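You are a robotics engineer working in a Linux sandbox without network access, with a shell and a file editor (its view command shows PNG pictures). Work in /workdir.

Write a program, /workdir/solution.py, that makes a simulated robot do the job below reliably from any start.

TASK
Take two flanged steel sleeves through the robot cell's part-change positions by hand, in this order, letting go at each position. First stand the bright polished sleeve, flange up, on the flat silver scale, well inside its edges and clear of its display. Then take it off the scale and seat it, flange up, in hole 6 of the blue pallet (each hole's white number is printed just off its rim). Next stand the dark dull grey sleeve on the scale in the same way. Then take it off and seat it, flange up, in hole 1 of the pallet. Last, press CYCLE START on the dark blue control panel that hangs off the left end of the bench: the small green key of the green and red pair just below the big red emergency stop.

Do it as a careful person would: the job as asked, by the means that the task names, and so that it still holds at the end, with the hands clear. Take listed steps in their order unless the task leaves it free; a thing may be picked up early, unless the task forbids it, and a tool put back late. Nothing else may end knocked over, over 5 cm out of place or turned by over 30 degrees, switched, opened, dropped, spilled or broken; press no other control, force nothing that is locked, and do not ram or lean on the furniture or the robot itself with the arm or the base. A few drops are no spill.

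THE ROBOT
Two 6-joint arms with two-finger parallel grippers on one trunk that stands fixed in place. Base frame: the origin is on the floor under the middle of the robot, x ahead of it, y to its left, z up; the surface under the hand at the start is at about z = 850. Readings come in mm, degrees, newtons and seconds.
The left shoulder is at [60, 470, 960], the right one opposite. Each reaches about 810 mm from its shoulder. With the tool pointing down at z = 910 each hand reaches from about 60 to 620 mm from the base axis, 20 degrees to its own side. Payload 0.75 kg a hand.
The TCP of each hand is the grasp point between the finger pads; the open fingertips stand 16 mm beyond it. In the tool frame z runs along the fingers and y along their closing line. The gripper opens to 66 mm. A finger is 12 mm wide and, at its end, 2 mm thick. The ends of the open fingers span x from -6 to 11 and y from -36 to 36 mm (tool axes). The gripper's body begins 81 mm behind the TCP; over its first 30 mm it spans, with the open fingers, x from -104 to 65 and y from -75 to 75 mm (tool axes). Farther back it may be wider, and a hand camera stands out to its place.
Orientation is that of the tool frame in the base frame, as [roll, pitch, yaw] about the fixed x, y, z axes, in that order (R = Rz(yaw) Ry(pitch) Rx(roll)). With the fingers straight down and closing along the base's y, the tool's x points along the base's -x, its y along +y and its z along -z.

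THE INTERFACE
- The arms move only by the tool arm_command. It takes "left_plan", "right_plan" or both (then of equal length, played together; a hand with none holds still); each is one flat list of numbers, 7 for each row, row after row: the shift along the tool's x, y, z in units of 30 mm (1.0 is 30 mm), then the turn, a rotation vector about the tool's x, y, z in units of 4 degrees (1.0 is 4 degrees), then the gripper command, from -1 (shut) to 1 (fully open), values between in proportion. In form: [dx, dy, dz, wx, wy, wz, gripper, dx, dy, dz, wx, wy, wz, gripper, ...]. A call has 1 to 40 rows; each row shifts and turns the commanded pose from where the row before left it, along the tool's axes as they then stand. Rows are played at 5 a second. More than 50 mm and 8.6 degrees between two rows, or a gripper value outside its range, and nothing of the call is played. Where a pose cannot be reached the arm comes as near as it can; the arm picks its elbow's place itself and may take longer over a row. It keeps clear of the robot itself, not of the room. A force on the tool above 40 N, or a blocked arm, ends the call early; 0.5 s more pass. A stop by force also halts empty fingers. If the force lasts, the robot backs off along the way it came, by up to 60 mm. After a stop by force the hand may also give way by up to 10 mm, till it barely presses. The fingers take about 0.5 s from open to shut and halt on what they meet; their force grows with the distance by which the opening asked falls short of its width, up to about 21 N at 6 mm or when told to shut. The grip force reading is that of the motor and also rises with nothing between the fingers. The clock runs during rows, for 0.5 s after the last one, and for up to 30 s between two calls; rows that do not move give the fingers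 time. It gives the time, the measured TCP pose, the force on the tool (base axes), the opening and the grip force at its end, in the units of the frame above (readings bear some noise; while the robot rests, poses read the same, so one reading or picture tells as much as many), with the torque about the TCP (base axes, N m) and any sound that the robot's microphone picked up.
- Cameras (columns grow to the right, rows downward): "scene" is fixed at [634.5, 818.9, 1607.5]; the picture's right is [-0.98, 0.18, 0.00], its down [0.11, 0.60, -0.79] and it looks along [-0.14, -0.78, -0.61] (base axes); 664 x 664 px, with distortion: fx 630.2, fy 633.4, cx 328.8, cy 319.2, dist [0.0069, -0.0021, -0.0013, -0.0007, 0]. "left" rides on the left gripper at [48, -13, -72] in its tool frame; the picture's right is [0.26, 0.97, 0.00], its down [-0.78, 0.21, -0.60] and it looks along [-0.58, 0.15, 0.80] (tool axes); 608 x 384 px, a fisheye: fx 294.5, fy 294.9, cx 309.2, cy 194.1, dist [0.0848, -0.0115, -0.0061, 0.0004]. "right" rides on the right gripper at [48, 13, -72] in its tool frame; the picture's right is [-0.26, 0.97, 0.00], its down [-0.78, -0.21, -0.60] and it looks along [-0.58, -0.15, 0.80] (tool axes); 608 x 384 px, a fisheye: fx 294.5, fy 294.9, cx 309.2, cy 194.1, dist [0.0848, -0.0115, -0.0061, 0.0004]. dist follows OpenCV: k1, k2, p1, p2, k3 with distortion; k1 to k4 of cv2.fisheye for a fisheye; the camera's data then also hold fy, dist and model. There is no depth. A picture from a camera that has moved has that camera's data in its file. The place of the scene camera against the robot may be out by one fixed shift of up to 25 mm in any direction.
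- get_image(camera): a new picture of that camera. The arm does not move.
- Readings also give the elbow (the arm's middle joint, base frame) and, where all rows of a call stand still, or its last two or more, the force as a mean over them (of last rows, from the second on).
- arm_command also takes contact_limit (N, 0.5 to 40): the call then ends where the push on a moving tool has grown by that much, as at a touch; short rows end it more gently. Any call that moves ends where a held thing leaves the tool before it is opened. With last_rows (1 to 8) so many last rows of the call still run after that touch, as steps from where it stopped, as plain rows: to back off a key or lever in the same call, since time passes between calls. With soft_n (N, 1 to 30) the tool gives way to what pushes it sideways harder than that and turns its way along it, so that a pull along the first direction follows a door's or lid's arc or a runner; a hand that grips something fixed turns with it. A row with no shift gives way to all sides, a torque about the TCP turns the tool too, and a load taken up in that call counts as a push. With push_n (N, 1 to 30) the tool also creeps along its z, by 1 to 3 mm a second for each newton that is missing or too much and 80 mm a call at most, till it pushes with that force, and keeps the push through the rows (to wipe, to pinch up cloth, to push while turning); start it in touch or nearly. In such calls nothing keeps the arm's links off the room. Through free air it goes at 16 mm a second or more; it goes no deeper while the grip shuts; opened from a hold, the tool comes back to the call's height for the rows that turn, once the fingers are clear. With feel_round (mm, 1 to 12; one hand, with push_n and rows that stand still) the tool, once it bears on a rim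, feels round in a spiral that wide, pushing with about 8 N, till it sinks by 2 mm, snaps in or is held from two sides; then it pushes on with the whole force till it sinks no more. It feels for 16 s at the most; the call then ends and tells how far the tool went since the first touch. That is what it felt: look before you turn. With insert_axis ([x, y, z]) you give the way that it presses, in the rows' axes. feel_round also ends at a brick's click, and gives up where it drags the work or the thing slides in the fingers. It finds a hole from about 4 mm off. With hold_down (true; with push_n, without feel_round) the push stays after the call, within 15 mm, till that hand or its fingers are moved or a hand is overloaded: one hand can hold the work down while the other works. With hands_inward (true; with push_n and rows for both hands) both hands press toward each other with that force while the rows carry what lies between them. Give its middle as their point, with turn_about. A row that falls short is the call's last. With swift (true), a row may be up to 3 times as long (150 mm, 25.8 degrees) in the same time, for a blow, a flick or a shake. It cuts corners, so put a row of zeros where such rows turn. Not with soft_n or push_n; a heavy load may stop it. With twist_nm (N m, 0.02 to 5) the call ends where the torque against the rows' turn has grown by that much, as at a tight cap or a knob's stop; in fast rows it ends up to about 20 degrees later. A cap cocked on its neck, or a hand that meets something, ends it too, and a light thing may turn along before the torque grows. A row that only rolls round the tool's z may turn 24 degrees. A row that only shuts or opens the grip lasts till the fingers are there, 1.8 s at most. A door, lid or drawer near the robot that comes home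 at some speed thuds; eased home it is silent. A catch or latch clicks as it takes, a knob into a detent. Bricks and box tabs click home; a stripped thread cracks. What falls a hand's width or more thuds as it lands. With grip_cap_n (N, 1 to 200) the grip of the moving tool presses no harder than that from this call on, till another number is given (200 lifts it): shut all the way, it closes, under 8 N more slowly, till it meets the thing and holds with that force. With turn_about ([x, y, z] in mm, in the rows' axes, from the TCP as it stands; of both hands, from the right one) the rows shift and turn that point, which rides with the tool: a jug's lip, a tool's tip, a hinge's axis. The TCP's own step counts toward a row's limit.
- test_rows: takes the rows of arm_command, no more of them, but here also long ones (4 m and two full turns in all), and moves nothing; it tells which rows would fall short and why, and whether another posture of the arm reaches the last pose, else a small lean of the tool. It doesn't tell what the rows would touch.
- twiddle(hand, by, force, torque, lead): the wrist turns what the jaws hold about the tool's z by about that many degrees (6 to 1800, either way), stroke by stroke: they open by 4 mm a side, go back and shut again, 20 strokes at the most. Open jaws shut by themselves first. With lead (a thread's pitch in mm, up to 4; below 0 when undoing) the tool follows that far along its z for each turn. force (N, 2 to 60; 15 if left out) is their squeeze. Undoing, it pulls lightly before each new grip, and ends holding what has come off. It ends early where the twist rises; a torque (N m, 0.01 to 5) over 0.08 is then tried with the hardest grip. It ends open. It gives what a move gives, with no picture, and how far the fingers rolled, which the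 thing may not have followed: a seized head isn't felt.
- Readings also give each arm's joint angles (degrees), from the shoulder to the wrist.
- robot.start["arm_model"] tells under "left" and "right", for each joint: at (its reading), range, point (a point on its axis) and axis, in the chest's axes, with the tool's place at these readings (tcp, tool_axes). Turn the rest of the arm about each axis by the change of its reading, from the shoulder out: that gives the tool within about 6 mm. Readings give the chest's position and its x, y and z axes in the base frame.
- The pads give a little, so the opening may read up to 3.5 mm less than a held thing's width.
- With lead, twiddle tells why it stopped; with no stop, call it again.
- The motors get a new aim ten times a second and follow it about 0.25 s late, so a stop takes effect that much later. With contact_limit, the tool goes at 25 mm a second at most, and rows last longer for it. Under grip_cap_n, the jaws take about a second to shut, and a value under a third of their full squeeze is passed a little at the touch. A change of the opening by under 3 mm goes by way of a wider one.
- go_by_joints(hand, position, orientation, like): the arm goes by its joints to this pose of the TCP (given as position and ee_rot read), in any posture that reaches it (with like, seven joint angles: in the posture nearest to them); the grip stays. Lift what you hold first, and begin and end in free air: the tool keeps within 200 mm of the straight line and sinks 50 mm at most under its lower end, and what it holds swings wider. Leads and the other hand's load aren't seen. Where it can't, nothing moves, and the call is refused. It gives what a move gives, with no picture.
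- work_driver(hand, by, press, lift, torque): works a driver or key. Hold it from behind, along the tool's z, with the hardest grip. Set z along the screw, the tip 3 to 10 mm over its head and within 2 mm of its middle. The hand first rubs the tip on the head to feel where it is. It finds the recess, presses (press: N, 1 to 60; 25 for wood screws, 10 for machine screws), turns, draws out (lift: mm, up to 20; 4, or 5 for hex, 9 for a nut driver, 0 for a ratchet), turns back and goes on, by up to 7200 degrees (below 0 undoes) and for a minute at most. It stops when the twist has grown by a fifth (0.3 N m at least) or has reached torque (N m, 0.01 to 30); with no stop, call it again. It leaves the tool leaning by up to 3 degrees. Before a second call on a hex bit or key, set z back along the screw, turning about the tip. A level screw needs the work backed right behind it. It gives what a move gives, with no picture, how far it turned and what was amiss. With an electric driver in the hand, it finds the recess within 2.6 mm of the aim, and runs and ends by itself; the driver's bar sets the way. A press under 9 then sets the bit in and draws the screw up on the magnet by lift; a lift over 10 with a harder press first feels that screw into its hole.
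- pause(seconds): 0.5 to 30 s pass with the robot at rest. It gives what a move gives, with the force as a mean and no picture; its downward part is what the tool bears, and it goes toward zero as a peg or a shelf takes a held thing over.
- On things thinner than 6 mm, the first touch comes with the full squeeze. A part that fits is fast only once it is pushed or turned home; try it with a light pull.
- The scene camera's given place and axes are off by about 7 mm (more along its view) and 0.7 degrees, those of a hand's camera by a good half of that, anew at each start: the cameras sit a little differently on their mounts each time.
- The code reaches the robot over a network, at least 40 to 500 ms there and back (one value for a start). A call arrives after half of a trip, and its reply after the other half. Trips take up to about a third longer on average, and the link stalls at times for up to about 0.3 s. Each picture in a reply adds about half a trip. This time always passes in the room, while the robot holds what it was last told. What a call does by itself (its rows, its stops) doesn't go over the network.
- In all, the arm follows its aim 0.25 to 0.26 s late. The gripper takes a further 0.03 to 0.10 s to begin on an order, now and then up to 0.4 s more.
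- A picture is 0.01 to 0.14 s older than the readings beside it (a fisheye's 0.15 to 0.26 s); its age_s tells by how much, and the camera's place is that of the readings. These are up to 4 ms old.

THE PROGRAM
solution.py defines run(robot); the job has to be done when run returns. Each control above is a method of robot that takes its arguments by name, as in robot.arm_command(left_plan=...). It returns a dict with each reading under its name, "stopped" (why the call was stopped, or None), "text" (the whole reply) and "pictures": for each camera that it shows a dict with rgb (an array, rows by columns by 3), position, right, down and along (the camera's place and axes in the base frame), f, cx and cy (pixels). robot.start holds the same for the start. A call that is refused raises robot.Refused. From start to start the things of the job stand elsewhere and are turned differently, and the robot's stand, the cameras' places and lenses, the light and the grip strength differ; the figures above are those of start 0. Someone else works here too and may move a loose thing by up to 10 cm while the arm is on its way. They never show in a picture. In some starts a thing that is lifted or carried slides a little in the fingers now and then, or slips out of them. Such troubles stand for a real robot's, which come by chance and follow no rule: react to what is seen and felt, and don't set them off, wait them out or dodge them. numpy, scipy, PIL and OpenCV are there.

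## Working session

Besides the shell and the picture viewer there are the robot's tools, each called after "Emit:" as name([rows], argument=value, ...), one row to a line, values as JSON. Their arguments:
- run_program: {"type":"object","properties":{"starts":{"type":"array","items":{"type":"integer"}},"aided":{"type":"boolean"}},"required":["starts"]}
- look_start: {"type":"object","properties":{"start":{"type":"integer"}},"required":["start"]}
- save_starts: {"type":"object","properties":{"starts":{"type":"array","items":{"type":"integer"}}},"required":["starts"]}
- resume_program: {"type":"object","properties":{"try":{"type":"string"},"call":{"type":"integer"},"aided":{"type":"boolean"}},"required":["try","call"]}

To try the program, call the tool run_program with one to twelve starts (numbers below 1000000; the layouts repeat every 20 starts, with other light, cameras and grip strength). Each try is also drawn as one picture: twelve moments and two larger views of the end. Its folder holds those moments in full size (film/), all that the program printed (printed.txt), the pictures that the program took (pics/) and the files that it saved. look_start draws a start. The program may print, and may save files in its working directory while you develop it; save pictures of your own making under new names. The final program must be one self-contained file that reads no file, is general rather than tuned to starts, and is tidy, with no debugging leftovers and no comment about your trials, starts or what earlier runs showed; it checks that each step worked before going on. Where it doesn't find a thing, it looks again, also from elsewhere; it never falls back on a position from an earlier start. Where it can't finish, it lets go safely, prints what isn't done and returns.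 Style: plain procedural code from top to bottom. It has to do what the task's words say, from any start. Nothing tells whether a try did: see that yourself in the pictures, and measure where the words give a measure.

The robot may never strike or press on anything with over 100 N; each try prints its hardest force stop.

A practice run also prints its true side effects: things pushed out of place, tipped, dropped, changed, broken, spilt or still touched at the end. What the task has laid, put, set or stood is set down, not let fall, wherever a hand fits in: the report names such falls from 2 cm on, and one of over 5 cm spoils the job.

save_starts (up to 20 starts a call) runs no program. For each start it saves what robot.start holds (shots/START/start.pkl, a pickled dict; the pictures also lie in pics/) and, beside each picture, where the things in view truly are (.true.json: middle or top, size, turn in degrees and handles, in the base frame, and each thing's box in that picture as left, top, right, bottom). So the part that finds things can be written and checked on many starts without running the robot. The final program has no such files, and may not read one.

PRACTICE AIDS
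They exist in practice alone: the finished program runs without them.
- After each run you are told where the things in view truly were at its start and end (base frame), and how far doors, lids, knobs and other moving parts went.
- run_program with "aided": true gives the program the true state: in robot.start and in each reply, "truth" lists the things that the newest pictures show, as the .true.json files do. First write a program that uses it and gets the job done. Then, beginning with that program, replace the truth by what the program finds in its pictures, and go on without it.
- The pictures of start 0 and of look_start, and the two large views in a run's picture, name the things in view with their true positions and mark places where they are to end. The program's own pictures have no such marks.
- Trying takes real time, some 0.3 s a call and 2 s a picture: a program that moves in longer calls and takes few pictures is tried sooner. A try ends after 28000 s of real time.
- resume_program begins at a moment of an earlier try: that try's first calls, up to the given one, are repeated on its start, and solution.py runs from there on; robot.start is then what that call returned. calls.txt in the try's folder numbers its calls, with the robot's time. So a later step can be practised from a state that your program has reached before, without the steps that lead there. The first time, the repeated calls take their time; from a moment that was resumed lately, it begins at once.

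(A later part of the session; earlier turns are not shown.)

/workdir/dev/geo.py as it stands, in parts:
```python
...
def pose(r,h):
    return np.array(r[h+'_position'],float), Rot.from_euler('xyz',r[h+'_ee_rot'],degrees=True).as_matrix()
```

Emit:
run_program(starts=[0,3,5,9], aided=true)

```text
start 0: the program ran to its end; ended at 176 s after 126 calls; force stops 0; side effects: none; picture: runs/003_start0/film.png
truly, at the start (base frame, mm): polished sleeve middle [483.0, 124.0, 881.0], turned -126.0 degrees; bench scale pan top [379.0, -190.0, 868.0], turned -90.0 degrees; pallet nest 6 top [311.0, -38.0, 858.0], turned -90.0 degrees; dull sleeve middle [627.0, 99.0, 881.0], turned -159.0 degrees; pallet nest 1 top [391.0, 118.0, 858.0], turned -90.0 degrees; cycle start key middle [830.0, 374.0, 1118.0], slid to -0.0 (shut 0.0, open 2.0); bench scale tare button middle [275.0, -245.0, 869.0], slid to -0.0 (shut 0.0, open 2.0); path clear button middle [590.0, -488.0, 916.0], slid to -0.0 (shut 0.0, open 4.0); path selector middle [605.0, -435.0, 919.0], turned to 40.0 degrees (shut 0.0, open 120.0); fixture key middle [537.0, -240.0, 941.0], turned -90.0 degrees; touch pad five middle [585.0, -340.0, 911.0], slid to -0.0 (shut 0.0, open 5.0); plain spare fixture key middle [521.0, -240.0, 909.0], turned to 0.0 degrees (shut 0.0, open 80.0); bench scale middle [361.0, -190.0, 859.0], turned -90.0 degrees
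truly, at the end (base frame, mm): polished sleeve middle [483.0, 124.0, 881.0], turned -126.0 degrees; bench scale pan top [379.0, -190.0, 868.0], turned -90.0 degrees; pallet nest 6 top [311.0, -38.0, 858.0], turned -90.0 degrees; dull sleeve middle [627.0, 99.0, 881.0], turned -159.0 degrees; pallet nest 1 top [391.0, 118.0, 858.0], turned -90.0 degrees; cycle start key middle [830.0, 374.0, 1118.0], slid to -0.0 (shut 0.0, open 2.0); bench scale tare button middle [275.0, -245.0, 869.0], slid to -0.0 (shut 0.0, open 2.0); path clear button middle [590.0, -488.0, 916.0], slid to -0.0 (shut 0.0, open 4.0); path selector middle [605.0, -435.0, 919.0], turned to 40.0 degrees (shut 0.0, open 120.0); fixture key middle [537.0, -240.0, 941.0], turned -90.0 degrees; touch pad five middle [585.0, -340.0, 911.0], slid to -0.0 (shut 0.0, open 5.0); fixture key switch middle [551.0, -240.0, 941.0], turned to -0.0 degrees (shut 0.0, open 90.0); plain spare fixture key middle [521.0, -240.0, 909.0], turned to 0.0 degrees (shut 0.0, open 80.0); bench scale middle [361.0, -190.0, 859.0], turned -90.0 degrees; touch pad six middle [705.0, -360.0, 991.0], slid to -0.0 (shut 0.0, open 5.0); touch pad three middle [635.0, -240.0, 961.0], slid to -0.0 (shut 0.0, open 5.0)
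truly, parts that move: cycle start key slides from 0 (shut) to 2 (open) mm: -0 at the start, -0 to -0 on the way, -0 at the end; bench scale tare button slides from 0 (shut) to 2 (open) mm: -0 at the start, -0 to -0 on the way, -0 at the end; path clear button slides from 0 (shut) to 4 (open) mm: -0 at the start, -0 to -0 on the way, -0 at the end; path selector turns from 0 (shut) to 120 (open) degrees: 40 at the start, 40 to 40 on the way, 40 at the end; touch pad five slides from 0 (shut) to 5 (open) mm: -0 at the start, -0 to -0 on the way, -0 at the end; plain spare fixture key turns from 0 (shut) to 80 (open) degrees: 0 at the start, 0 to 0 on the way, 0 at the end; touch pad one slides from 0 (shut) to 5 (open) mm: -0 at the start, -0 to -0 on the way, -0 at the end; fixture key switch turns from 0 (shut) to 90 (open) degrees: -0 at the start, -0 to -0 on the way, -0 at the end

start 3: the program ran to its end; ended at 170 s after 126 calls; force stops 0; side effects: none; picture: runs/003_start3/film.png
truly, at the start (base frame, mm): polished sleeve middle [454.0, 151.0, 881.0], turned -50.0 degrees; bench scale pan top [362.0, -190.0, 868.0], turned -90.0 degrees; pallet nest 6 top [294.0, -38.0, 858.0], turned -90.0 degrees; dull sleeve middle [596.0, 80.0, 881.0], turned -9.0 degrees; pallet nest 1 top [374.0, 118.0, 858.0], turned -90.0 degrees; cycle start key middle [830.0, 374.0, 1118.0], slid to -0.0 (shut 0.0, open 2.0); bench scale tare button middle [258.0, -245.0, 869.0], slid to -0.0 (shut 0.0, open 2.0); path clear button middle [590.0, -488.0, 916.0], slid to -0.0 (shut 0.0, open 4.0); path selector middle [605.0, -435.0, 919.0], turned to 40.0 degrees (shut 0.0, open 120.0); fixture key middle [537.0, -240.0, 941.0], turned -90.0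 degrees; touch pad five middle [585.0, -340.0, 911.0], slid to -0.0 (shut 0.0, open 5.0); fixture key switch middle [551.0, -240.0, 941.0], turned to -0.0 degrees (shut 0.0, open 90.0); plain spare fixture key middle [521.0, -240.0, 909.0], turned to 0.0 degrees (shut 0.0, open 80.0); bench scale middle [344.0, -190.0, 859.0], turned -90.0 degrees
truly, at the end (base frame, mm): polished sleeve middle [454.0, 151.0, 881.0], turned -50.0 degrees; bench scale pan top [362.0, -190.0, 868.0], turned -90.0 degrees; pallet nest 6 top [294.0, -38.0, 858.0], turned -90.0 degrees; dull sleeve middle [596.0, 80.0, 881.0], turned -9.0 degrees; pallet nest 1 top [374.0, 118.0, 858.0], turned -90.0 degrees; cycle start key middle [830.0, 374.0, 1118.0], slid to -0.0 (shut 0.0, open 2.0); bench scale tare button middle [258.0, -245.0, 869.0], slid to -0.0 (shut 0.0, open 2.0); path clear button middle [590.0, -488.0, 916.0], slid to -0.0 (shut 0.0, open 4.0); path selector middle [605.0, -435.0, 919.0], turned to 40.0 degrees (shut 0.0, open 120.0); fixture key middle [537.0, -240.0, 941.0], turned -90.0 degrees; touch pad five middle [585.0, -340.0, 911.0], slid to -0.0 (shut 0.0, open 5.0); fixture key switch middle [551.0, -240.0, 941.0], turned to -0.0 degrees (shut 0.0, open 90.0); plain spare fixture key middle [521.0, -240.0, 909.0], turned to 0.0 degrees (shut 0.0, open 80.0); bench scale middle [344.0, -190.0, 859.0], turned -90.0 degrees; touch pad three middle [635.0, -240.0, 961.0], slid to -0.0 (shut 0.0, open 5.0); touch pad six middle [705.0, -360.0, 991.0], slid to -0.0 (shut 0.0, open 5.0)
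truly, parts that move: cycle start key slides from 0 (shut) to 2 (open) mm: -0 at the start, -0 to -0 on the way, -0 at the end; bench scale tare button slides from 0 (shut) to 2 (open) mm: -0 at the start, -0 to -0 on the way, -0 at the end; path clear button slides from 0 (shut) to 4 (open) mm: -0 at the start, -0 to -0 on the way, -0 at the end; path selector turns from 0 (shut) to 120 (open) degrees: 40 at the start, 40 to 40 on the way, 40 at the end; touch pad five slides from 0 (shut) to 5 (open) mm: -0 at the start, -0 to -0 on the way, -0 at the end; fixture key switch turns from 0 (shut) to 90 (open) degrees: -0 at the start, -0 to -0 on the way, -0 at the end; plain spare fixture key turns from 0 (shut) to 80 (open) degrees: 0 at the start, 0 to 0 on the way, 0 at the end; touch pad one slides from 0 (shut) to 5 (open) mm: -0 at the start, -0 to -0 on the way, -0 at the end

start 5: the program ran to its end; ended at 164 s after 126 calls; force stops 0; side effects: none; picture: runs/003_start5/film.png
truly, at the start (base frame, mm): polished sleeve middle [534.0, 178.0, 881.0], turned -166.0 degrees; bench scale pan top [418.0, -195.0, 868.0], turned -90.0 degrees; pallet nest 6 top [350.0, -43.0, 858.0], turned -90.0 degrees; dull sleeve middle [616.0, 57.0, 881.0], turned 88.0 degrees; pallet nest 1 top [430.0, 113.0, 858.0], turned -90.0 degrees; cycle start key middle [830.0, 424.0, 1118.0], slid to -0.0 (shut 0.0, open 2.0); bench scale tare button middle [314.0, -250.0, 869.0], slid to -0.0 (shut 0.0, open 2.0); path clear button middle [590.0, -438.0, 916.0], slid to -0.0 (shut 0.0, open 4.0); path selector middle [605.0, -385.0, 919.0], turned to 40.0 degrees (shut 0.0, open 120.0); bench scale middle [400.0, -195.0, 859.0], turned -90.0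 degrees; touch pad five middle [585.0, -290.0, 911.0], slid to -0.0 (shut 0.0, open 5.0); fixture key middle [537.0, -190.0, 941.0], turned -90.0 degrees; fixture key switch middle [551.0, -190.0, 941.0], turned to -0.0 degrees (shut 0.0, open 90.0); plain spare fixture key middle [521.0, -190.0, 909.0], turned to 0.0 degrees (shut 0.0, open 80.0); parts pallet middle [390.0, 35.0, 865.0], turned -90.0 degrees
truly, at the end (base frame, mm): polished sleeve middle [534.0, 178.0, 881.0], turned -166.0 degrees; bench scale pan top [418.0, -195.0, 868.0], turned -90.0 degrees; pallet nest 6 top [350.0, -43.0, 858.0], turned -90.0 degrees; dull sleeve middle [616.0, 57.0, 881.0], turned 88.0 degrees; pallet nest 1 top [430.0, 113.0, 858.0], turned -90.0 degrees; bench scale tare button middle [314.0, -250.0, 869.0], slid to -0.0 (shut 0.0, open 2.0); path clear button middle [590.0, -438.0, 916.0], slid to -0.0 (shut 0.0, open 4.0); path selector middle [605.0, -385.0, 919.0], turned to 40.0 degrees (shut 0.0, open 120.0); bench scale middle [400.0, -195.0, 859.0], turned -90.0 degrees; touch pad five middle [585.0, -290.0, 911.0], slid to -0.0 (shut 0.0, open 5.0); fixture key middle [537.0, -190.0, 941.0], turned -90.0 degrees; fixture key ring middle [521.0, -190.0, 930.0], turned to 0.0 degrees (shut 0.0, open 360.0); parts pallet middle [390.0, 35.0, 865.0], turned -90.0 degrees
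truly, parts that move: cycle start key slides from 0 (shut) to 2 (open) mm: -0 at the start, -0 to -0 on the way, -0 at the end; bench scale tare button slides from 0 (shut) to 2 (open) mm: -0 at the start, -0 to -0 on the way, -0 at the end; path clear button slides from 0 (shut) to 4 (open) mm: -0 at the start, -0 to -0 on the way, -0 at the end; path selector turns from 0 (shut) to 120 (open) degrees: 40 at the start, 40 to 40 on the way, 40 at the end; touch pad five slides from 0 (shut) to 5 (open) mm: -0 at the start, -0 to -0 on the way, -0 at the end; fixture key switch turns from 0 (shut) to 90 (open) degrees: -0 at the start, -0 to -0 on the way, -0 at the end; plain spare fixture key turns from 0 (shut) to 80 (open) degrees: 0 at the start, 0 to 0 on the way, 0 at the end; touch pad one slides from 0 (shut) to 5 (open) mm: -0 at the start, -0 to -0 on the way, -0 at the end

start 9: the program ran to its end; ended at 196 s after 126 calls; force stops 0; side effects: none; picture: runs/003_start9/film.png
truly, at the start (base frame, mm): polished sleeve middle [380.0, 174.0, 889.0], turned -90.0 degrees; bench scale pan top [368.0, -134.0, 868.0], turned -90.0 degrees; pallet nest 6 top [300.0, 18.0, 858.0], turned -90.0 degrees; dull sleeve middle [489.0, 110.0, 881.0], turned 146.0 degrees; pallet nest 1 top [380.0, 174.0, 858.0], turned -90.0 degrees; cycle start key middle [780.0, 374.0, 1118.0], slid to -0.0 (shut 0.0, open 2.0); path clear button middle [540.0, -488.0, 916.0], slid to -0.0 (shut 0.0, open 4.0); path selector middle [555.0, -435.0, 919.0], turned to 40.0 degrees (shut 0.0, open 120.0); fixture key middle [487.0, -240.0, 941.0], turned -90.0 degrees; touch pad five middle [535.0, -340.0, 911.0], slid to -0.0 (shut 0.0, open 5.0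); fixture key ring middle [471.0, -240.0, 930.0], turned to 0.0 degrees (shut 0.0, open 360.0); fixture key switch middle [501.0, -240.0, 941.0], turned to -0.0 degrees (shut 0.0, open 90.0); plain spare fixture key middle [471.0, -240.0, 909.0], turned to 0.0 degrees (shut 0.0, open 80.0); bench scale tare button middle [264.0, -189.0, 869.0], slid to -0.0 (shut 0.0, open 2.0); touch pad six middle [655.0, -360.0, 991.0], slid to -0.0 (shut 0.0, open 5.0); parts pallet middle [340.0, 96.0, 865.0], turned -90.0 degrees
truly, at the end (base frame, mm): polished sleeve middle [380.0, 174.0, 889.0], turned -90.0 degrees; bench scale pan top [368.0, -134.0, 868.0], turned -90.0 degrees; pallet nest 6 top [300.0, 18.0, 858.0], turned -90.0 degrees; dull sleeve middle [489.0, 110.0, 881.0], turned 146.0 degrees; pallet nest 1 top [380.0, 174.0, 858.0], turned -90.0 degrees; cycle start key middle [780.0, 374.0, 1118.0], slid to -0.0 (shut 0.0, open 2.0); path clear button middle [540.0, -488.0, 916.0], slid to -0.0 (shut 0.0, open 4.0); path selector middle [555.0, -435.0, 919.0], turned to 40.0 degrees (shut 0.0, open 120.0); parts pallet middle [340.0, 96.0, 865.0], turned -90.0 degrees; touch pad five middle [535.0, -340.0, 911.0], slid to -0.0 (shut 0.0, open 5.0); fixture key middle [487.0, -240.0, 941.0], turned -90.0 degrees; control emergency stop middle [745.0, 371.0, 1192.0], slid to 0.0 (shut 0.0, open 6.0); bench scale tare button middle [264.0, -189.0, 869.0], slid to -0.0 (shut 0.0, open 2.0); fixture key switch middle [501.0, -240.0, 941.0], turned to -0.0 degrees (shut 0.0, open 90.0); plain spare fixture key middle [471.0, -240.0, 909.0], turned to 0.0 degrees (shut 0.0, open 80.0)
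truly, parts that move: cycle start key slides from 0 (shut) to 2 (open) mm: -0 at the start, -0 to -0 on the way, -0 at the end; path clear button slides from 0 (shut) to 4 (open) mm: -0 at the start, -0 to -0 on the way, -0 at the end; path selector turns from 0 (shut) to 120 (open) degrees: 40 at the start, 40 to 40 on the way, 40 at the end; touch pad five slides from 0 (shut) to 5 (open) mm: -0 at the start, -0 to -0 on the way, -0 at the end; fixture key ring turns from 0 (shut) to 360 (open) degrees: 0 at the start, 0 to 0 on the way, 0 at the end; fixture key switch turns from 0 (shut) to 90 (open) degrees: -0 at the start, -0 to -0 on the way, -0 at the end; plain spare fixture key turns from 0 (shut) to 80 (open) degrees: 0 at the start, 0 to 0 on the way, 0 at the end; bench scale tare button slides from 0 (shut) to 2 (open) mm: -0 at the start, -0 to -0 on the way, -0 at the end
```

```bash
cd /workdir; cat > dev/kin.py <<'E'
from geo import *
def fk(m,q):
    p=np.array(m['tcp'],float); R=np.array(m['tool_axes'],float).T
    for j in range(6,-1,-1):
        if j==2: continue
        a=np.array(m['axis'][j],float); G=Rot.from_rotvec(a/np.linalg.norm(a)*np.radians(q[j]-m['at'][j])).as_matrix(); o=np.array(m['point'][j])
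        p=o+G@(p-o); R=G@R
    return p+[0,0,960],R
def ik(m,p,R,q0):
    q=np.array(q0,float); I=[0,1,3,4,5,6]
    def f(z):
        q[I]=z; a,B=fk(m,q); return np.r_[a-p,200*Rot.from_matrix(B@R.T).as_rotvec()]
    q[I]=least_squares(f,q[I]).x; return q
E
cat > dev/t6.py <<'E'
import sys; sys.path.insert(0,'dev')
from kin import *
np.set_printoptions(suppress=True,linewidth=200)
for s,hh in ((0,'left'),(9,'right')):
    log=pickle.load(open(f'runs/003_start{s}/log.pkl','rb')); st=log[0][1]; qp=None
    for e in log[1:]:
        if e[0]=='move' and e[1]==hh:
            _,h,p,R,r=e; m=st['arm_model'][h]; q=np.array(r[h+'_joint angles']); qc=ik(m,p,R,q); pr,Rr=pose(r,h); I=[0,1,3,4,5,6]
            if qp is not None: print((qc-qp)[I].round(1),'err',(q-qc)[I].round(2),(pr-p).round(1),(fk(m,q)[0]-pr).round(1)[2],np.round(r[h+'_wrist_force']).astype(int))
            qp=qc
    print()
E
python3 dev/t6.py
```

```text
[ -0.    8.8   5.8  -0.  -14.6   0. ] err [ 0.18  0.34 -0.68 -0.3   0.39  0.14] [ 0.4 -1.2  0.4] 0.3 [ 0 -1  4]
[-0.   0.3  5.3 -0.  -5.6  0. ] err [ 0.08  0.25 -0.66 -0.3   0.45  0.04] [ 0.8 -0.4  0.7] 0.6 [ 3 -4  6]
[ 0.  -0.3 -3.4  0.   3.7 -0. ] err [ 0.08  0.61  0.55 -0.3  -0.12  0.04] [-0.2  1.1 -7.8] -0.2 [-8 14 -7]
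[-1.2  0.  -0.  -0.   0.  -1.2] err [ 0.28  0.59  0.38 -0.3  -0.13  0.24] [-1.3  0.2 -7.5] 0.6 [-10  12  -7]
[ 1.2 -0.   0.   0.  -0.   1.2] err [-0.12  0.61  0.25 -0.3  -0.02 -0.16] [ 1.2  1.9 -6.6] 0.2 [-8 14 -7]
[  0.  -16.9  29.2  -0.  -32.2   0. ] err [ 0.18  2.02 -0.41 -0.7   0.43  0.54] [  1.3  -0.3 -14.3] 0.1 [ 10 -15   1]
[  0.  -14.1  22.1  -0.  -22.9   0. ] err [ 0.18  1.44 -0.18 -0.99  0.48  0.84] [  0.5   0.4 -10. ] -0.3 [  9 -12   2]
[  2.2  24.9 -39.3  -5.5  40.9  33.3] err [ 0.18  0.01  0.38 -0.5  -0.02 -0.17] [-0.9  1.1 -2.5] 0.5 [-10  14  -5]
[ -4.4  -0.    0.   11.   -0.  -66.6] err [ 0.29  0.11  0.37 -0.69 -0.01  0.36] [-1.4  1.1 -4. ] 0.8 [-10  13  -6]
[ 2.2 -1.   1.5 -5.5 -2.1 33.3] err [ 0.08  1.1  -0.02 -0.6   0.06  0.24] [ 1.1  0.5 -9.2] 0.0 [ 6 -8  4]
[-0.   0.3  1.5 -0.  -1.8  0. ] err [ 0.08  0.8  -0.19 -0.6   0.24  0.24] [ 1.1  0.4 -5.6] -0.1 [ 5 -5  4]
[-0.   0.4  1.4 -0.  -1.8  0. ] err [ 0.18  0.43 -0.09 -0.6   0.3   0.24] [ 0.3  0.9 -2.9] -0.4 [ 4 -5  5]
[ 0.  -0.1 -0.3  0.   0.4 -0. ] err [ 0.18  0.51  0.19 -0.6  -0.05  0.34] [ 0.2  0.9 -5. ] -0.3 [-2  3 -1]
[ 0.  -0.1 -0.3  0.   0.4 -0. ] err [ 0.18  0.59  0.46 -0.6  -0.1   0.34] [-0.2  1.4 -6.9] -0.6 [-5  6 -4]
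[ 0.  -0.1 -0.6  0.   0.7 -0. ] err [ 0.18  0.73  0.72 -0.6  -0.31  0.34] [-0.5  2.  -9.8] -0.2 [-6 10 -6]
[ 0.  -0.1 -0.6  0.   0.7 -0. ] err [ 0.18  0.86  0.6  -0.6  -0.32  0.34] [ -0.3   1.7 -10.7] 0.3 [-3  4 -5]
[ 0.  -0.1 -0.6  0.   0.7 -0. ] err [ 0.18  0.99  0.78 -0.6  -0.23  0.34] [ -0.9   2.1 -12.6] 0.0 [-4  6 -7]
[ 0.  -0.1 -0.6  0.   0.7 -0. ] err [ 0.18  1.1   0.68 -0.6  -0.14  0.34] [ -0.6   1.9 -13.1] 0.1 [-4  6 -7]
[ 0.  -0.1 -0.6  0.   0.7 -0. ] err [ 0.18  1.21  0.7  -0.6  -0.26  0.34] [ -0.4   1.7 -13.8] -0.1 [-4  6 -7]
[-0.   0.1  0.3 -0.  -0.4  0. ] err [ 0.18  1.16  0.29 -0.6   0.1   0.34] [ -0.3   1.5 -11.3] -0.1 [-1  2 -4]
[-0.   0.1  0.3 -0.  -0.4  0. ] err [ 0.18  1.   -0.02 -0.6   0.36  0.34] [ 0.2  1.  -9.4] 0.9 [ 4 -6  2]
[-0.   0.1  0.6 -0.  -0.7  0. ] err [ 0.18  0.89 -0.22 -0.6   0.17  0.34] [ 0.8  0.1 -6.7] 0.4 [ 6 -7  5]
[-0.   0.1  0.6 -0.  -0.7  0. ] err [ 0.18  0.76 -0.2  -0.6   0.18  0.34] [ 0.9  0.2 -5.3] -0.0 [ 5 -7  5]
[-0.   0.1  0.6 -0.  -0.7  0. ] err [ 0.18  0.63 -0.08 -0.6   0.29  0.34] [ 0.2  1.  -5.1] 0.1 [ 5 -8  5]
[-0.   0.1  0.6 -0.  -0.7  0. ] err [ 0.18  0.49 -0.34 -0.6   0.3   0.34] [ 0.5  0.3 -2.7] 0.4 [ 4 -5  4]
[-0.   0.2  0.5 -0.  -0.7  0. ] err [ 0.18  0.33 -0.39 -0.6   0.4   0.24] [ 0.4  0.2 -1.2] 0.4 [ 4 -5  7]
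[-0.   0.8 -1.2  0.   0.4 -0. ] err [ 0.18 -0.04  0.59 -0.6  -0.    0.34] [-0.8  2.4 -2.7] -0.3 [-10  15  -4]
[-0.   0.8 -1.2  0.   0.4 -0. ] err [ 0.18 -0.02  0.49 -0.6  -0.02  0.34] [-0.9  2.  -2.4] -0.2 [-10  15  -5]
[-0.   0.4 -0.6  0.   0.2 -0. ] err [ 0.18 -0.02  0.29 -0.6   0.07  0.34] [-0.8  1.7 -2.3] 0.7 [-9 15 -5]
[ 0.  -0.4  0.6 -0.  -0.2  0. ] err [ 0.18  0.48 -0.31 -0.6   0.38  0.34] [ 0.4 -0.  -2.2] -0.3 [-2  2  1]
[ 0.  -0.4  0.6 -0.  -0.2  0. ] err [ 0.18  0.87 -0.41 -0.6   0.49  0.34] [ 0.6 -0.1 -5.1] -0.2 [ 6 -8  4]
[ 0.  -0.4  0.6 -0.  -0.2  0. ] err [ 0.18  1.16 -0.41 -0.6   0.4   0.34] [ 0.7 -0.2 -8.2] 0.5 [  6 -10   4]
[ 0.  -0.4  0.6 -0.  -0.2  0. ] err [ 0.18  1.55 -0.2  -0.6   0.2   0.34] [  0.4   0.1 -12.5] 0.5 [  9 -12   2]
[ 0.  -0.4  0.6 -0.  -0.2  0. ] err [ 0.18  1.93 -0.29 -0.6   0.3   0.24] [  0.5  -0.3 -14.8] 0.1 [ 11 -15   2]
[ 0.  -0.4  0.6 -0.  -0.2  0. ] err [ 0.18  2.12 -0.07 -0.6   0.19  0.24] [  0.5   0.2 -16.7] -0.7 [ 12 -16   1]
[ 0.  -0.4  0.6 -0.  -0.2  0. ] err [ 0.18  2.1  -0.34 -0.6   0.29  0.24] [  0.8  -0.3 -16.1] 0.4 [ 10 -16   1]
[ 0.  -0.8  1.1 -0.  -0.4  0. ] err [ 0.18  1.97 -0.19 -0.6   0.36  0.24] [  0.4   0.3 -15.5] 0.2 [ 11 -16   1]
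[-0.   0.8 -1.1  0.   0.4 -0. ] err [ 0.18  1.2   0.86 -0.6  -0.11  0.24] [ -1.8   3.6 -15.2] 0.5 [-1  1 -4]
[-0.   0.8 -1.2  0.   0.4 -0. ] err [ 0.18  0.43  0.71 -0.6  -0.1   0.34] [-1.3  2.6 -7.4] -0.2 [-7 11 -5]
[-0.3  0.  -0.   0.   0.  -0.3] err [ 0.44  0.43  0.52 -0.64 -0.    0.61] [-2.5  1.  -6.3] -0.2 [-8 10 -4]
[-0.3  0.  -0.   0.   0.  -0.3] err [ 0.4   0.43  0.42 -0.69 -0.01  0.49] [-2.1  0.7 -6.4] 0.4 [-5  6 -3]
[-0.3  0.  -0.   0.   0.  -0.3] err [ 0.36  0.43  0.43 -0.74 -0.01  0.46] [-1.1  0.9 -6.1] 0.1 [-6  7 -3]
[-0.3  0.  -0.   0.   0.  -0.3] err [ 0.41  0.52  0.34 -0.79 -0.01  0.53] [-1.6  0.5 -5.8] -0.4 [-5  5 -2]
[ 0.3 -0.   0.  -0.  -0.   0.3] err [ 0.16  0.53  0.33 -0.64 -0.01  0.26] [ 0.1  1.5 -5.7] -0.5 [-4  6 -2]
[ 0.3 -0.   0.  -0.  -0.   0.3] err [ 0.1   0.53  0.22 -0.59 -0.01  0.19] [ 0.5  1.7 -5.6] -0.1 [-6 10 -5]
[ 0.3 -0.   0.  -0.  -0.   0.3] err [ 0.04  0.53  0.22 -0.54  0.1   0.11] [ 0.7  1.5 -5.5] -0.2 [-4  8 -3]
[ 0.3 -0.   0.  -0.  -0.   0.3] err [-0.02  0.53  0.21 -0.5   0.1   0.14] [ 0.7  1.9 -5.6] -0.1 [1 0 1]
[ 0.3  0.  -0.  -0.   0.   0.3] err [ 0.13  0.53  0.22 -0.55  0.1   0.27] [ 0.3  1.6 -5.5] -0.2 [-1  4 -1]
[ 0.3  0.  -0.  -0.   0.   0.3] err [ 0.17  0.53  0.22 -0.5   0.09  0.3 ] [ 0.   1.2 -5.5] -0.2 [0 1 1]
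[-0.3 -0.   0.   0.  -0.  -0.3] err [ 0.43  0.53  0.22 -0.65 -0.    0.57] [-1.6  0.1 -5.5] -0.2 [-1  0  2]
[-0.3 -0.   0.   0.  -0.  -0.3] err [ 0.38  0.53  0.21 -0.7  -0.    0.54] [-1.5 -0.1 -5.6] -0.1 [-1  0  2]

[ 0.  10.3 -0.   0.  -9.9 -0. ] err [ -3.17 -11.1   18.98  -0.5   -2.4    4.25] [  4.6 -60.8   4.4] 0.0 [-1  1  5]
[ 0.   2.7  0.  -0.  -1.1 -0. ] err [ -3.17 -14.12  30.28  -0.5   -9.78   4.25] [  5.2 -60.5 -20.5] -0.1 [18 31  5]
[-0.  -1.8 -0.   0.   0.8  0. ] err [ -3.17 -12.7   24.58  -0.5   -5.85   4.25] [  4.8 -61.3  -7.1] -0.3 [-12 -19  -8]
[ 1.  0.  0.  0. -0.  1.] err [ -3.34 -12.7   23.38  -0.5   -5.24   4.18] [  7.8 -61.3  -0.9] -0.4 [ -7 -14  -4]
[-1. -0. -0. -0.  0. -1.] err [ -3.07 -12.7   23.68  -0.5   -5.45   4.35] [  4.5 -60.   -2.7] -0.1 [ 5 10  6]
[ -0.  -25.7  50.3   0.  -39.9  -0. ] err [-2.67 -9.07 17.34 -2.51 -5.81  5.35] [  5.7 -60.9 -15.8] -0.6 [ 9 16  0]
[ -0.  -16.8  30.9   0.  -29.2  -0. ] err [-1.57 -7.3  11.71 -6.51 -1.94  9.76] [  1.6 -57.7 -11.5] -0.3 [ 9 15  1]
[ -1.8  42.4 -79.9   5.3  63.9 -30.2] err [ -3.11 -23.9   44.28  -1.35 -19.94   2.44] [  4.8 -62.6  -0.1] -0.4 [ -8 -13  -2]
[  3.5  -0.1   0.2 -10.7  -0.1  60.4] err [ -3.13 -23.48  43.54  -0.75 -19.22   6.04] [  6.7 -63.5   0. ] -0.1 [-10 -22  -6]
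[ -1.8  -6.4  12.5   5.4  -7.5 -30.2] err [ -2.67 -17.02  33.06  -1.7  -14.17   5.05] [  4.9 -60.6 -11.8] -0.5 [10 17  4]
[ 0.  -1.5  4.9  0.  -3.3 -0. ] err [ -2.77 -15.51  30.1   -1.7  -12.73   5.05] [  4.9 -61.3 -12. ] -0.2 [10 18  4]
[ 0.  -0.9  3.7  0.  -2.8 -0. ] err [ -2.77 -14.57  27.88  -1.7  -11.66   5.05] [  5.2 -61.1  -9.7] -0.3 [ 9 16  5]
[-0.   0.2 -0.7 -0.   0.5  0. ] err [ -2.77 -14.82  28.56  -1.7  -12.28   5.05] [  5.2 -61.3 -11.7] 0.7 [ 2  5 -1]
[-0.   0.2 -0.7 -0.   0.5  0. ] err [ -2.77 -14.99  29.27  -1.7  -12.52   5.05] [  4.8 -61.9 -13.2] 0.1 [-1 -2 -5]
[-0.   0.4 -1.5 -0.   1.1  0. ] err [ -2.77 -15.38  29.99  -1.7  -12.64   5.05] [  4.8 -62.1 -12.9] -0.1 [-5 -8 -7]
[-0.   0.5 -1.7 -0.   1.2  0. ] err [ -2.77 -15.95  31.35  -1.7  -13.34   5.05] [  4.7 -62.6 -14.8] 0.2 [-5 -7 -8]
[-0.   0.6 -1.9 -0.   1.3  0. ] err [ -2.77 -16.52  32.22  -1.7  -13.84   5.05] [  5.  -62.  -13.5] 0.2 [-4 -7 -7]
[-0.   0.7 -2.1 -0.   1.4  0. ] err [ -2.77 -17.22  33.56  -1.7  -14.37   5.05] [  4.9 -62.3 -13. ] -0.2 [-1 -2 -5]
[-0.   0.9 -2.6 -0.   1.7  0. ] err [ -2.77 -18.25  35.53  -1.7  -15.43   5.05] [  5.1 -62.  -13. ] -0.1 [-4 -9 -8]
[ 0.  -0.5  1.4  0.  -0.9 -0. ] err [ -2.77 -17.75  34.08  -1.7  -14.57   5.05] [  5.4 -61.7 -10.5] -0.0 [-3 -5 -4]
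[ 0.  -0.4  1.2  0.  -0.8 -0. ] err [ -2.77 -17.32  32.86  -1.7  -14.07   5.05] [  5.7 -61.   -8.3] -0.1 [3 6 3]
[ 0.  -0.7  2.1  0.  -1.4 -0. ] err [ -2.77 -16.62  31.22  -1.7  -13.34   5.05] [  6.2 -60.4  -7. ] 0.1 [ 8 14  5]
[ 0.  -0.6  1.9  0.  -1.3 -0. ] err [ -2.77 -16.05  30.35  -1.7  -12.94   5.05] [  5.7 -61.   -7.8] -0.4 [ 7 15  4]
[ 0.  -0.5  1.7  0.  -1.2 -0. ] err [ -2.77 -15.58  29.59  -1.7  -12.54   5.05] [  5.5 -61.5  -9.3] 0.4 [ 8 16  5]
[ 0.  -0.4  1.5  0.  -1.1 -0. ] err [ -2.87 -15.19  28.67  -1.7  -12.12   5.05] [  6.  -61.2  -8. ] 0.0 [ 8 15  4]
[ 0.  -0.3  1.4  0.  -1.1 -0. ] err [ -2.87 -14.87  27.78  -1.7  -11.66   5.05] [  6.  -61.   -6.4] -0.2 [ 6 13  6]
[ 0.   2.1 -3.9 -0.   1.9  0. ] err [ -2.87 -16.95  31.23  -1.7  -13.32   5.05] [  5.1 -63.5  -3.3] -0.5 [-10 -16  -6]
[ 0.   2.6 -5.  -0.   2.4  0. ] err [ -2.87 -18.87  34.46  -1.7  -15.02   5.05] [  5.4 -63.5  -0.2] -0.2 [-12 -20  -6]
[ 0.   1.7 -3.4 -0.   1.6  0. ] err [ -2.87 -20.32  37.15  -1.7  -16.37   5.05] [  5.4 -64.1   0.6] 0.0 [-13 -21  -6]
[-0.  -1.7  3.4  0.  -1.6 -0. ] err [ -2.87 -18.47  33.66  -1.7  -14.62   5.05] [  6.5 -62.    0.1] 0.1 [1 2 3]
[-0.  -1.4  2.7  0.  -1.3 -0. ] err [ -2.87 -16.97  31.65  -1.7  -13.62   5.05] [  6.6 -61.8  -4.4] -0.2 [ 6 12  5]
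[-0.  -1.2  2.3  0.  -1.1 -0. ] err [ -2.87 -15.75  30.13  -1.7  -13.02   5.05] [  6.7 -61.6  -8.7] -0.3 [ 8 15  4]
[-0.  -1.1  2.1  0.  -1.  -0. ] err [ -2.87 -14.66  29.16  -1.7  -12.44   5.05] [  6.1 -61.6 -14.4] -0.7 [11 20  3]
[-0.  -1.   1.9  0.  -0.9 -0. ] err [ -2.87 -13.77  27.98  -1.7  -11.86   5.05] [  6.2 -61.7 -18.5] 0.5 [14 23  2]
[-0.  -0.9  1.7  0.  -0.8 -0. ] err [ -2.87 -13.34  27.34  -1.7  -11.45   5.05] [  5.8 -62.3 -19.3] -0.0 [13 23  3]
[-0.  -0.9  1.6  0.  -0.8 -0. ] err [ -2.87 -12.77  26.12  -1.7  -10.79   5.05] [  6.  -61.5 -18.5] -0.2 [13 24  3]
[-0.  -1.6  3.   0.  -1.4 -0. ] err [ -2.87 -12.16  24.75  -1.7  -10.13   5.05] [  6.  -61.2 -18.3] 0.2 [12 23  2]
[ 0.   1.6 -3.  -0.   1.4  0. ] err [ -2.87 -13.77  27.12  -1.7  -11.39   5.05] [  5.1 -63.2 -14.7] -0.1 [-5 -7 -7]
[ 0.   1.8 -3.4 -0.   1.6  0. ] err [ -2.87 -15.67  28.98  -1.6  -12.26   5.05] [  5.2 -63.5  -5.6] -0.0 [ -9 -15  -6]
[ 0.2  0.  -0.  -0.   0.   0.2] err [ -3.08 -15.57  28.78  -1.67 -12.16   4.85] [  6.6 -64.   -5.1] -0.4 [-10 -17  -6]
[ 0.2  0.  -0.  -0.   0.   0.2] err [ -3.08 -15.57  28.69  -1.63 -12.06   4.84] [  6.8 -63.8  -4.4] -0.5 [ -8 -17  -5]
[ 0.2  0.  -0.  -0.   0.   0.2] err [ -3.09 -15.58  28.61  -1.6  -12.07   4.84] [  7.1 -63.5  -4.1] -0.3 [ -8 -16  -5]
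[ 0.2  0.  -0.  -0.   0.   0.2] err [ -2.99 -15.59  28.43  -1.56 -11.98   4.84] [  7.4 -62.8  -3.6] 0.3 [ -8 -17  -6]
[-0.2 -0.   0.   0.  -0.  -0.2] err [ -2.79 -15.58  28.41  -1.6  -11.97   5.04] [  5.6 -61.7  -3.3] 0.0 [-5 -9 -2]
[-0.2 -0.   0.   0.  -0.  -0.2] err [ -2.58 -15.57  28.29  -1.63 -11.96   5.24] [  4.  -60.8  -3.3] 0.6 [-4 -6 -1]
[-0.2 -0.   0.   0.  -0.  -0.2] err [ -2.68 -15.57  28.28  -1.67 -11.96   5.15] [  4.3 -61.4  -3.3] 0.6 [-4 -6 -1]
[-0.2 -0.   0.   0.  -0.  -0.2] err [ -2.77 -15.57  28.28  -1.7  -11.96   5.15] [  4.6 -61.5  -3.5] 0.8 [0 2 2]
[-0.2  0.  -0.   0.   0.  -0.2] err [ -2.76 -15.57  28.38  -1.74 -11.96   5.05] [  4.6 -61.9  -3.4] 0.1 [1 3 2]
[-0.2  0.  -0.   0.   0.  -0.2] err [ -2.76 -15.57  28.39  -1.77 -11.96   5.06] [  4.6 -62.1  -3.8] 0.5 [2 4 3]
[ 0.2 -0.   0.  -0.  -0.   0.2] err [ -2.96 -15.47  28.38  -1.74 -11.96   4.85] [  6.4 -63.1  -4. ] -0.2 [4 7 4]
[ 0.2 -0.   0.  -0.  -0.   0.2] err [ -3.17 -15.47  28.38  -1.7  -11.96   4.75] [  8.  -63.8  -4.1] -0.1 [-3 -9 -4]
```

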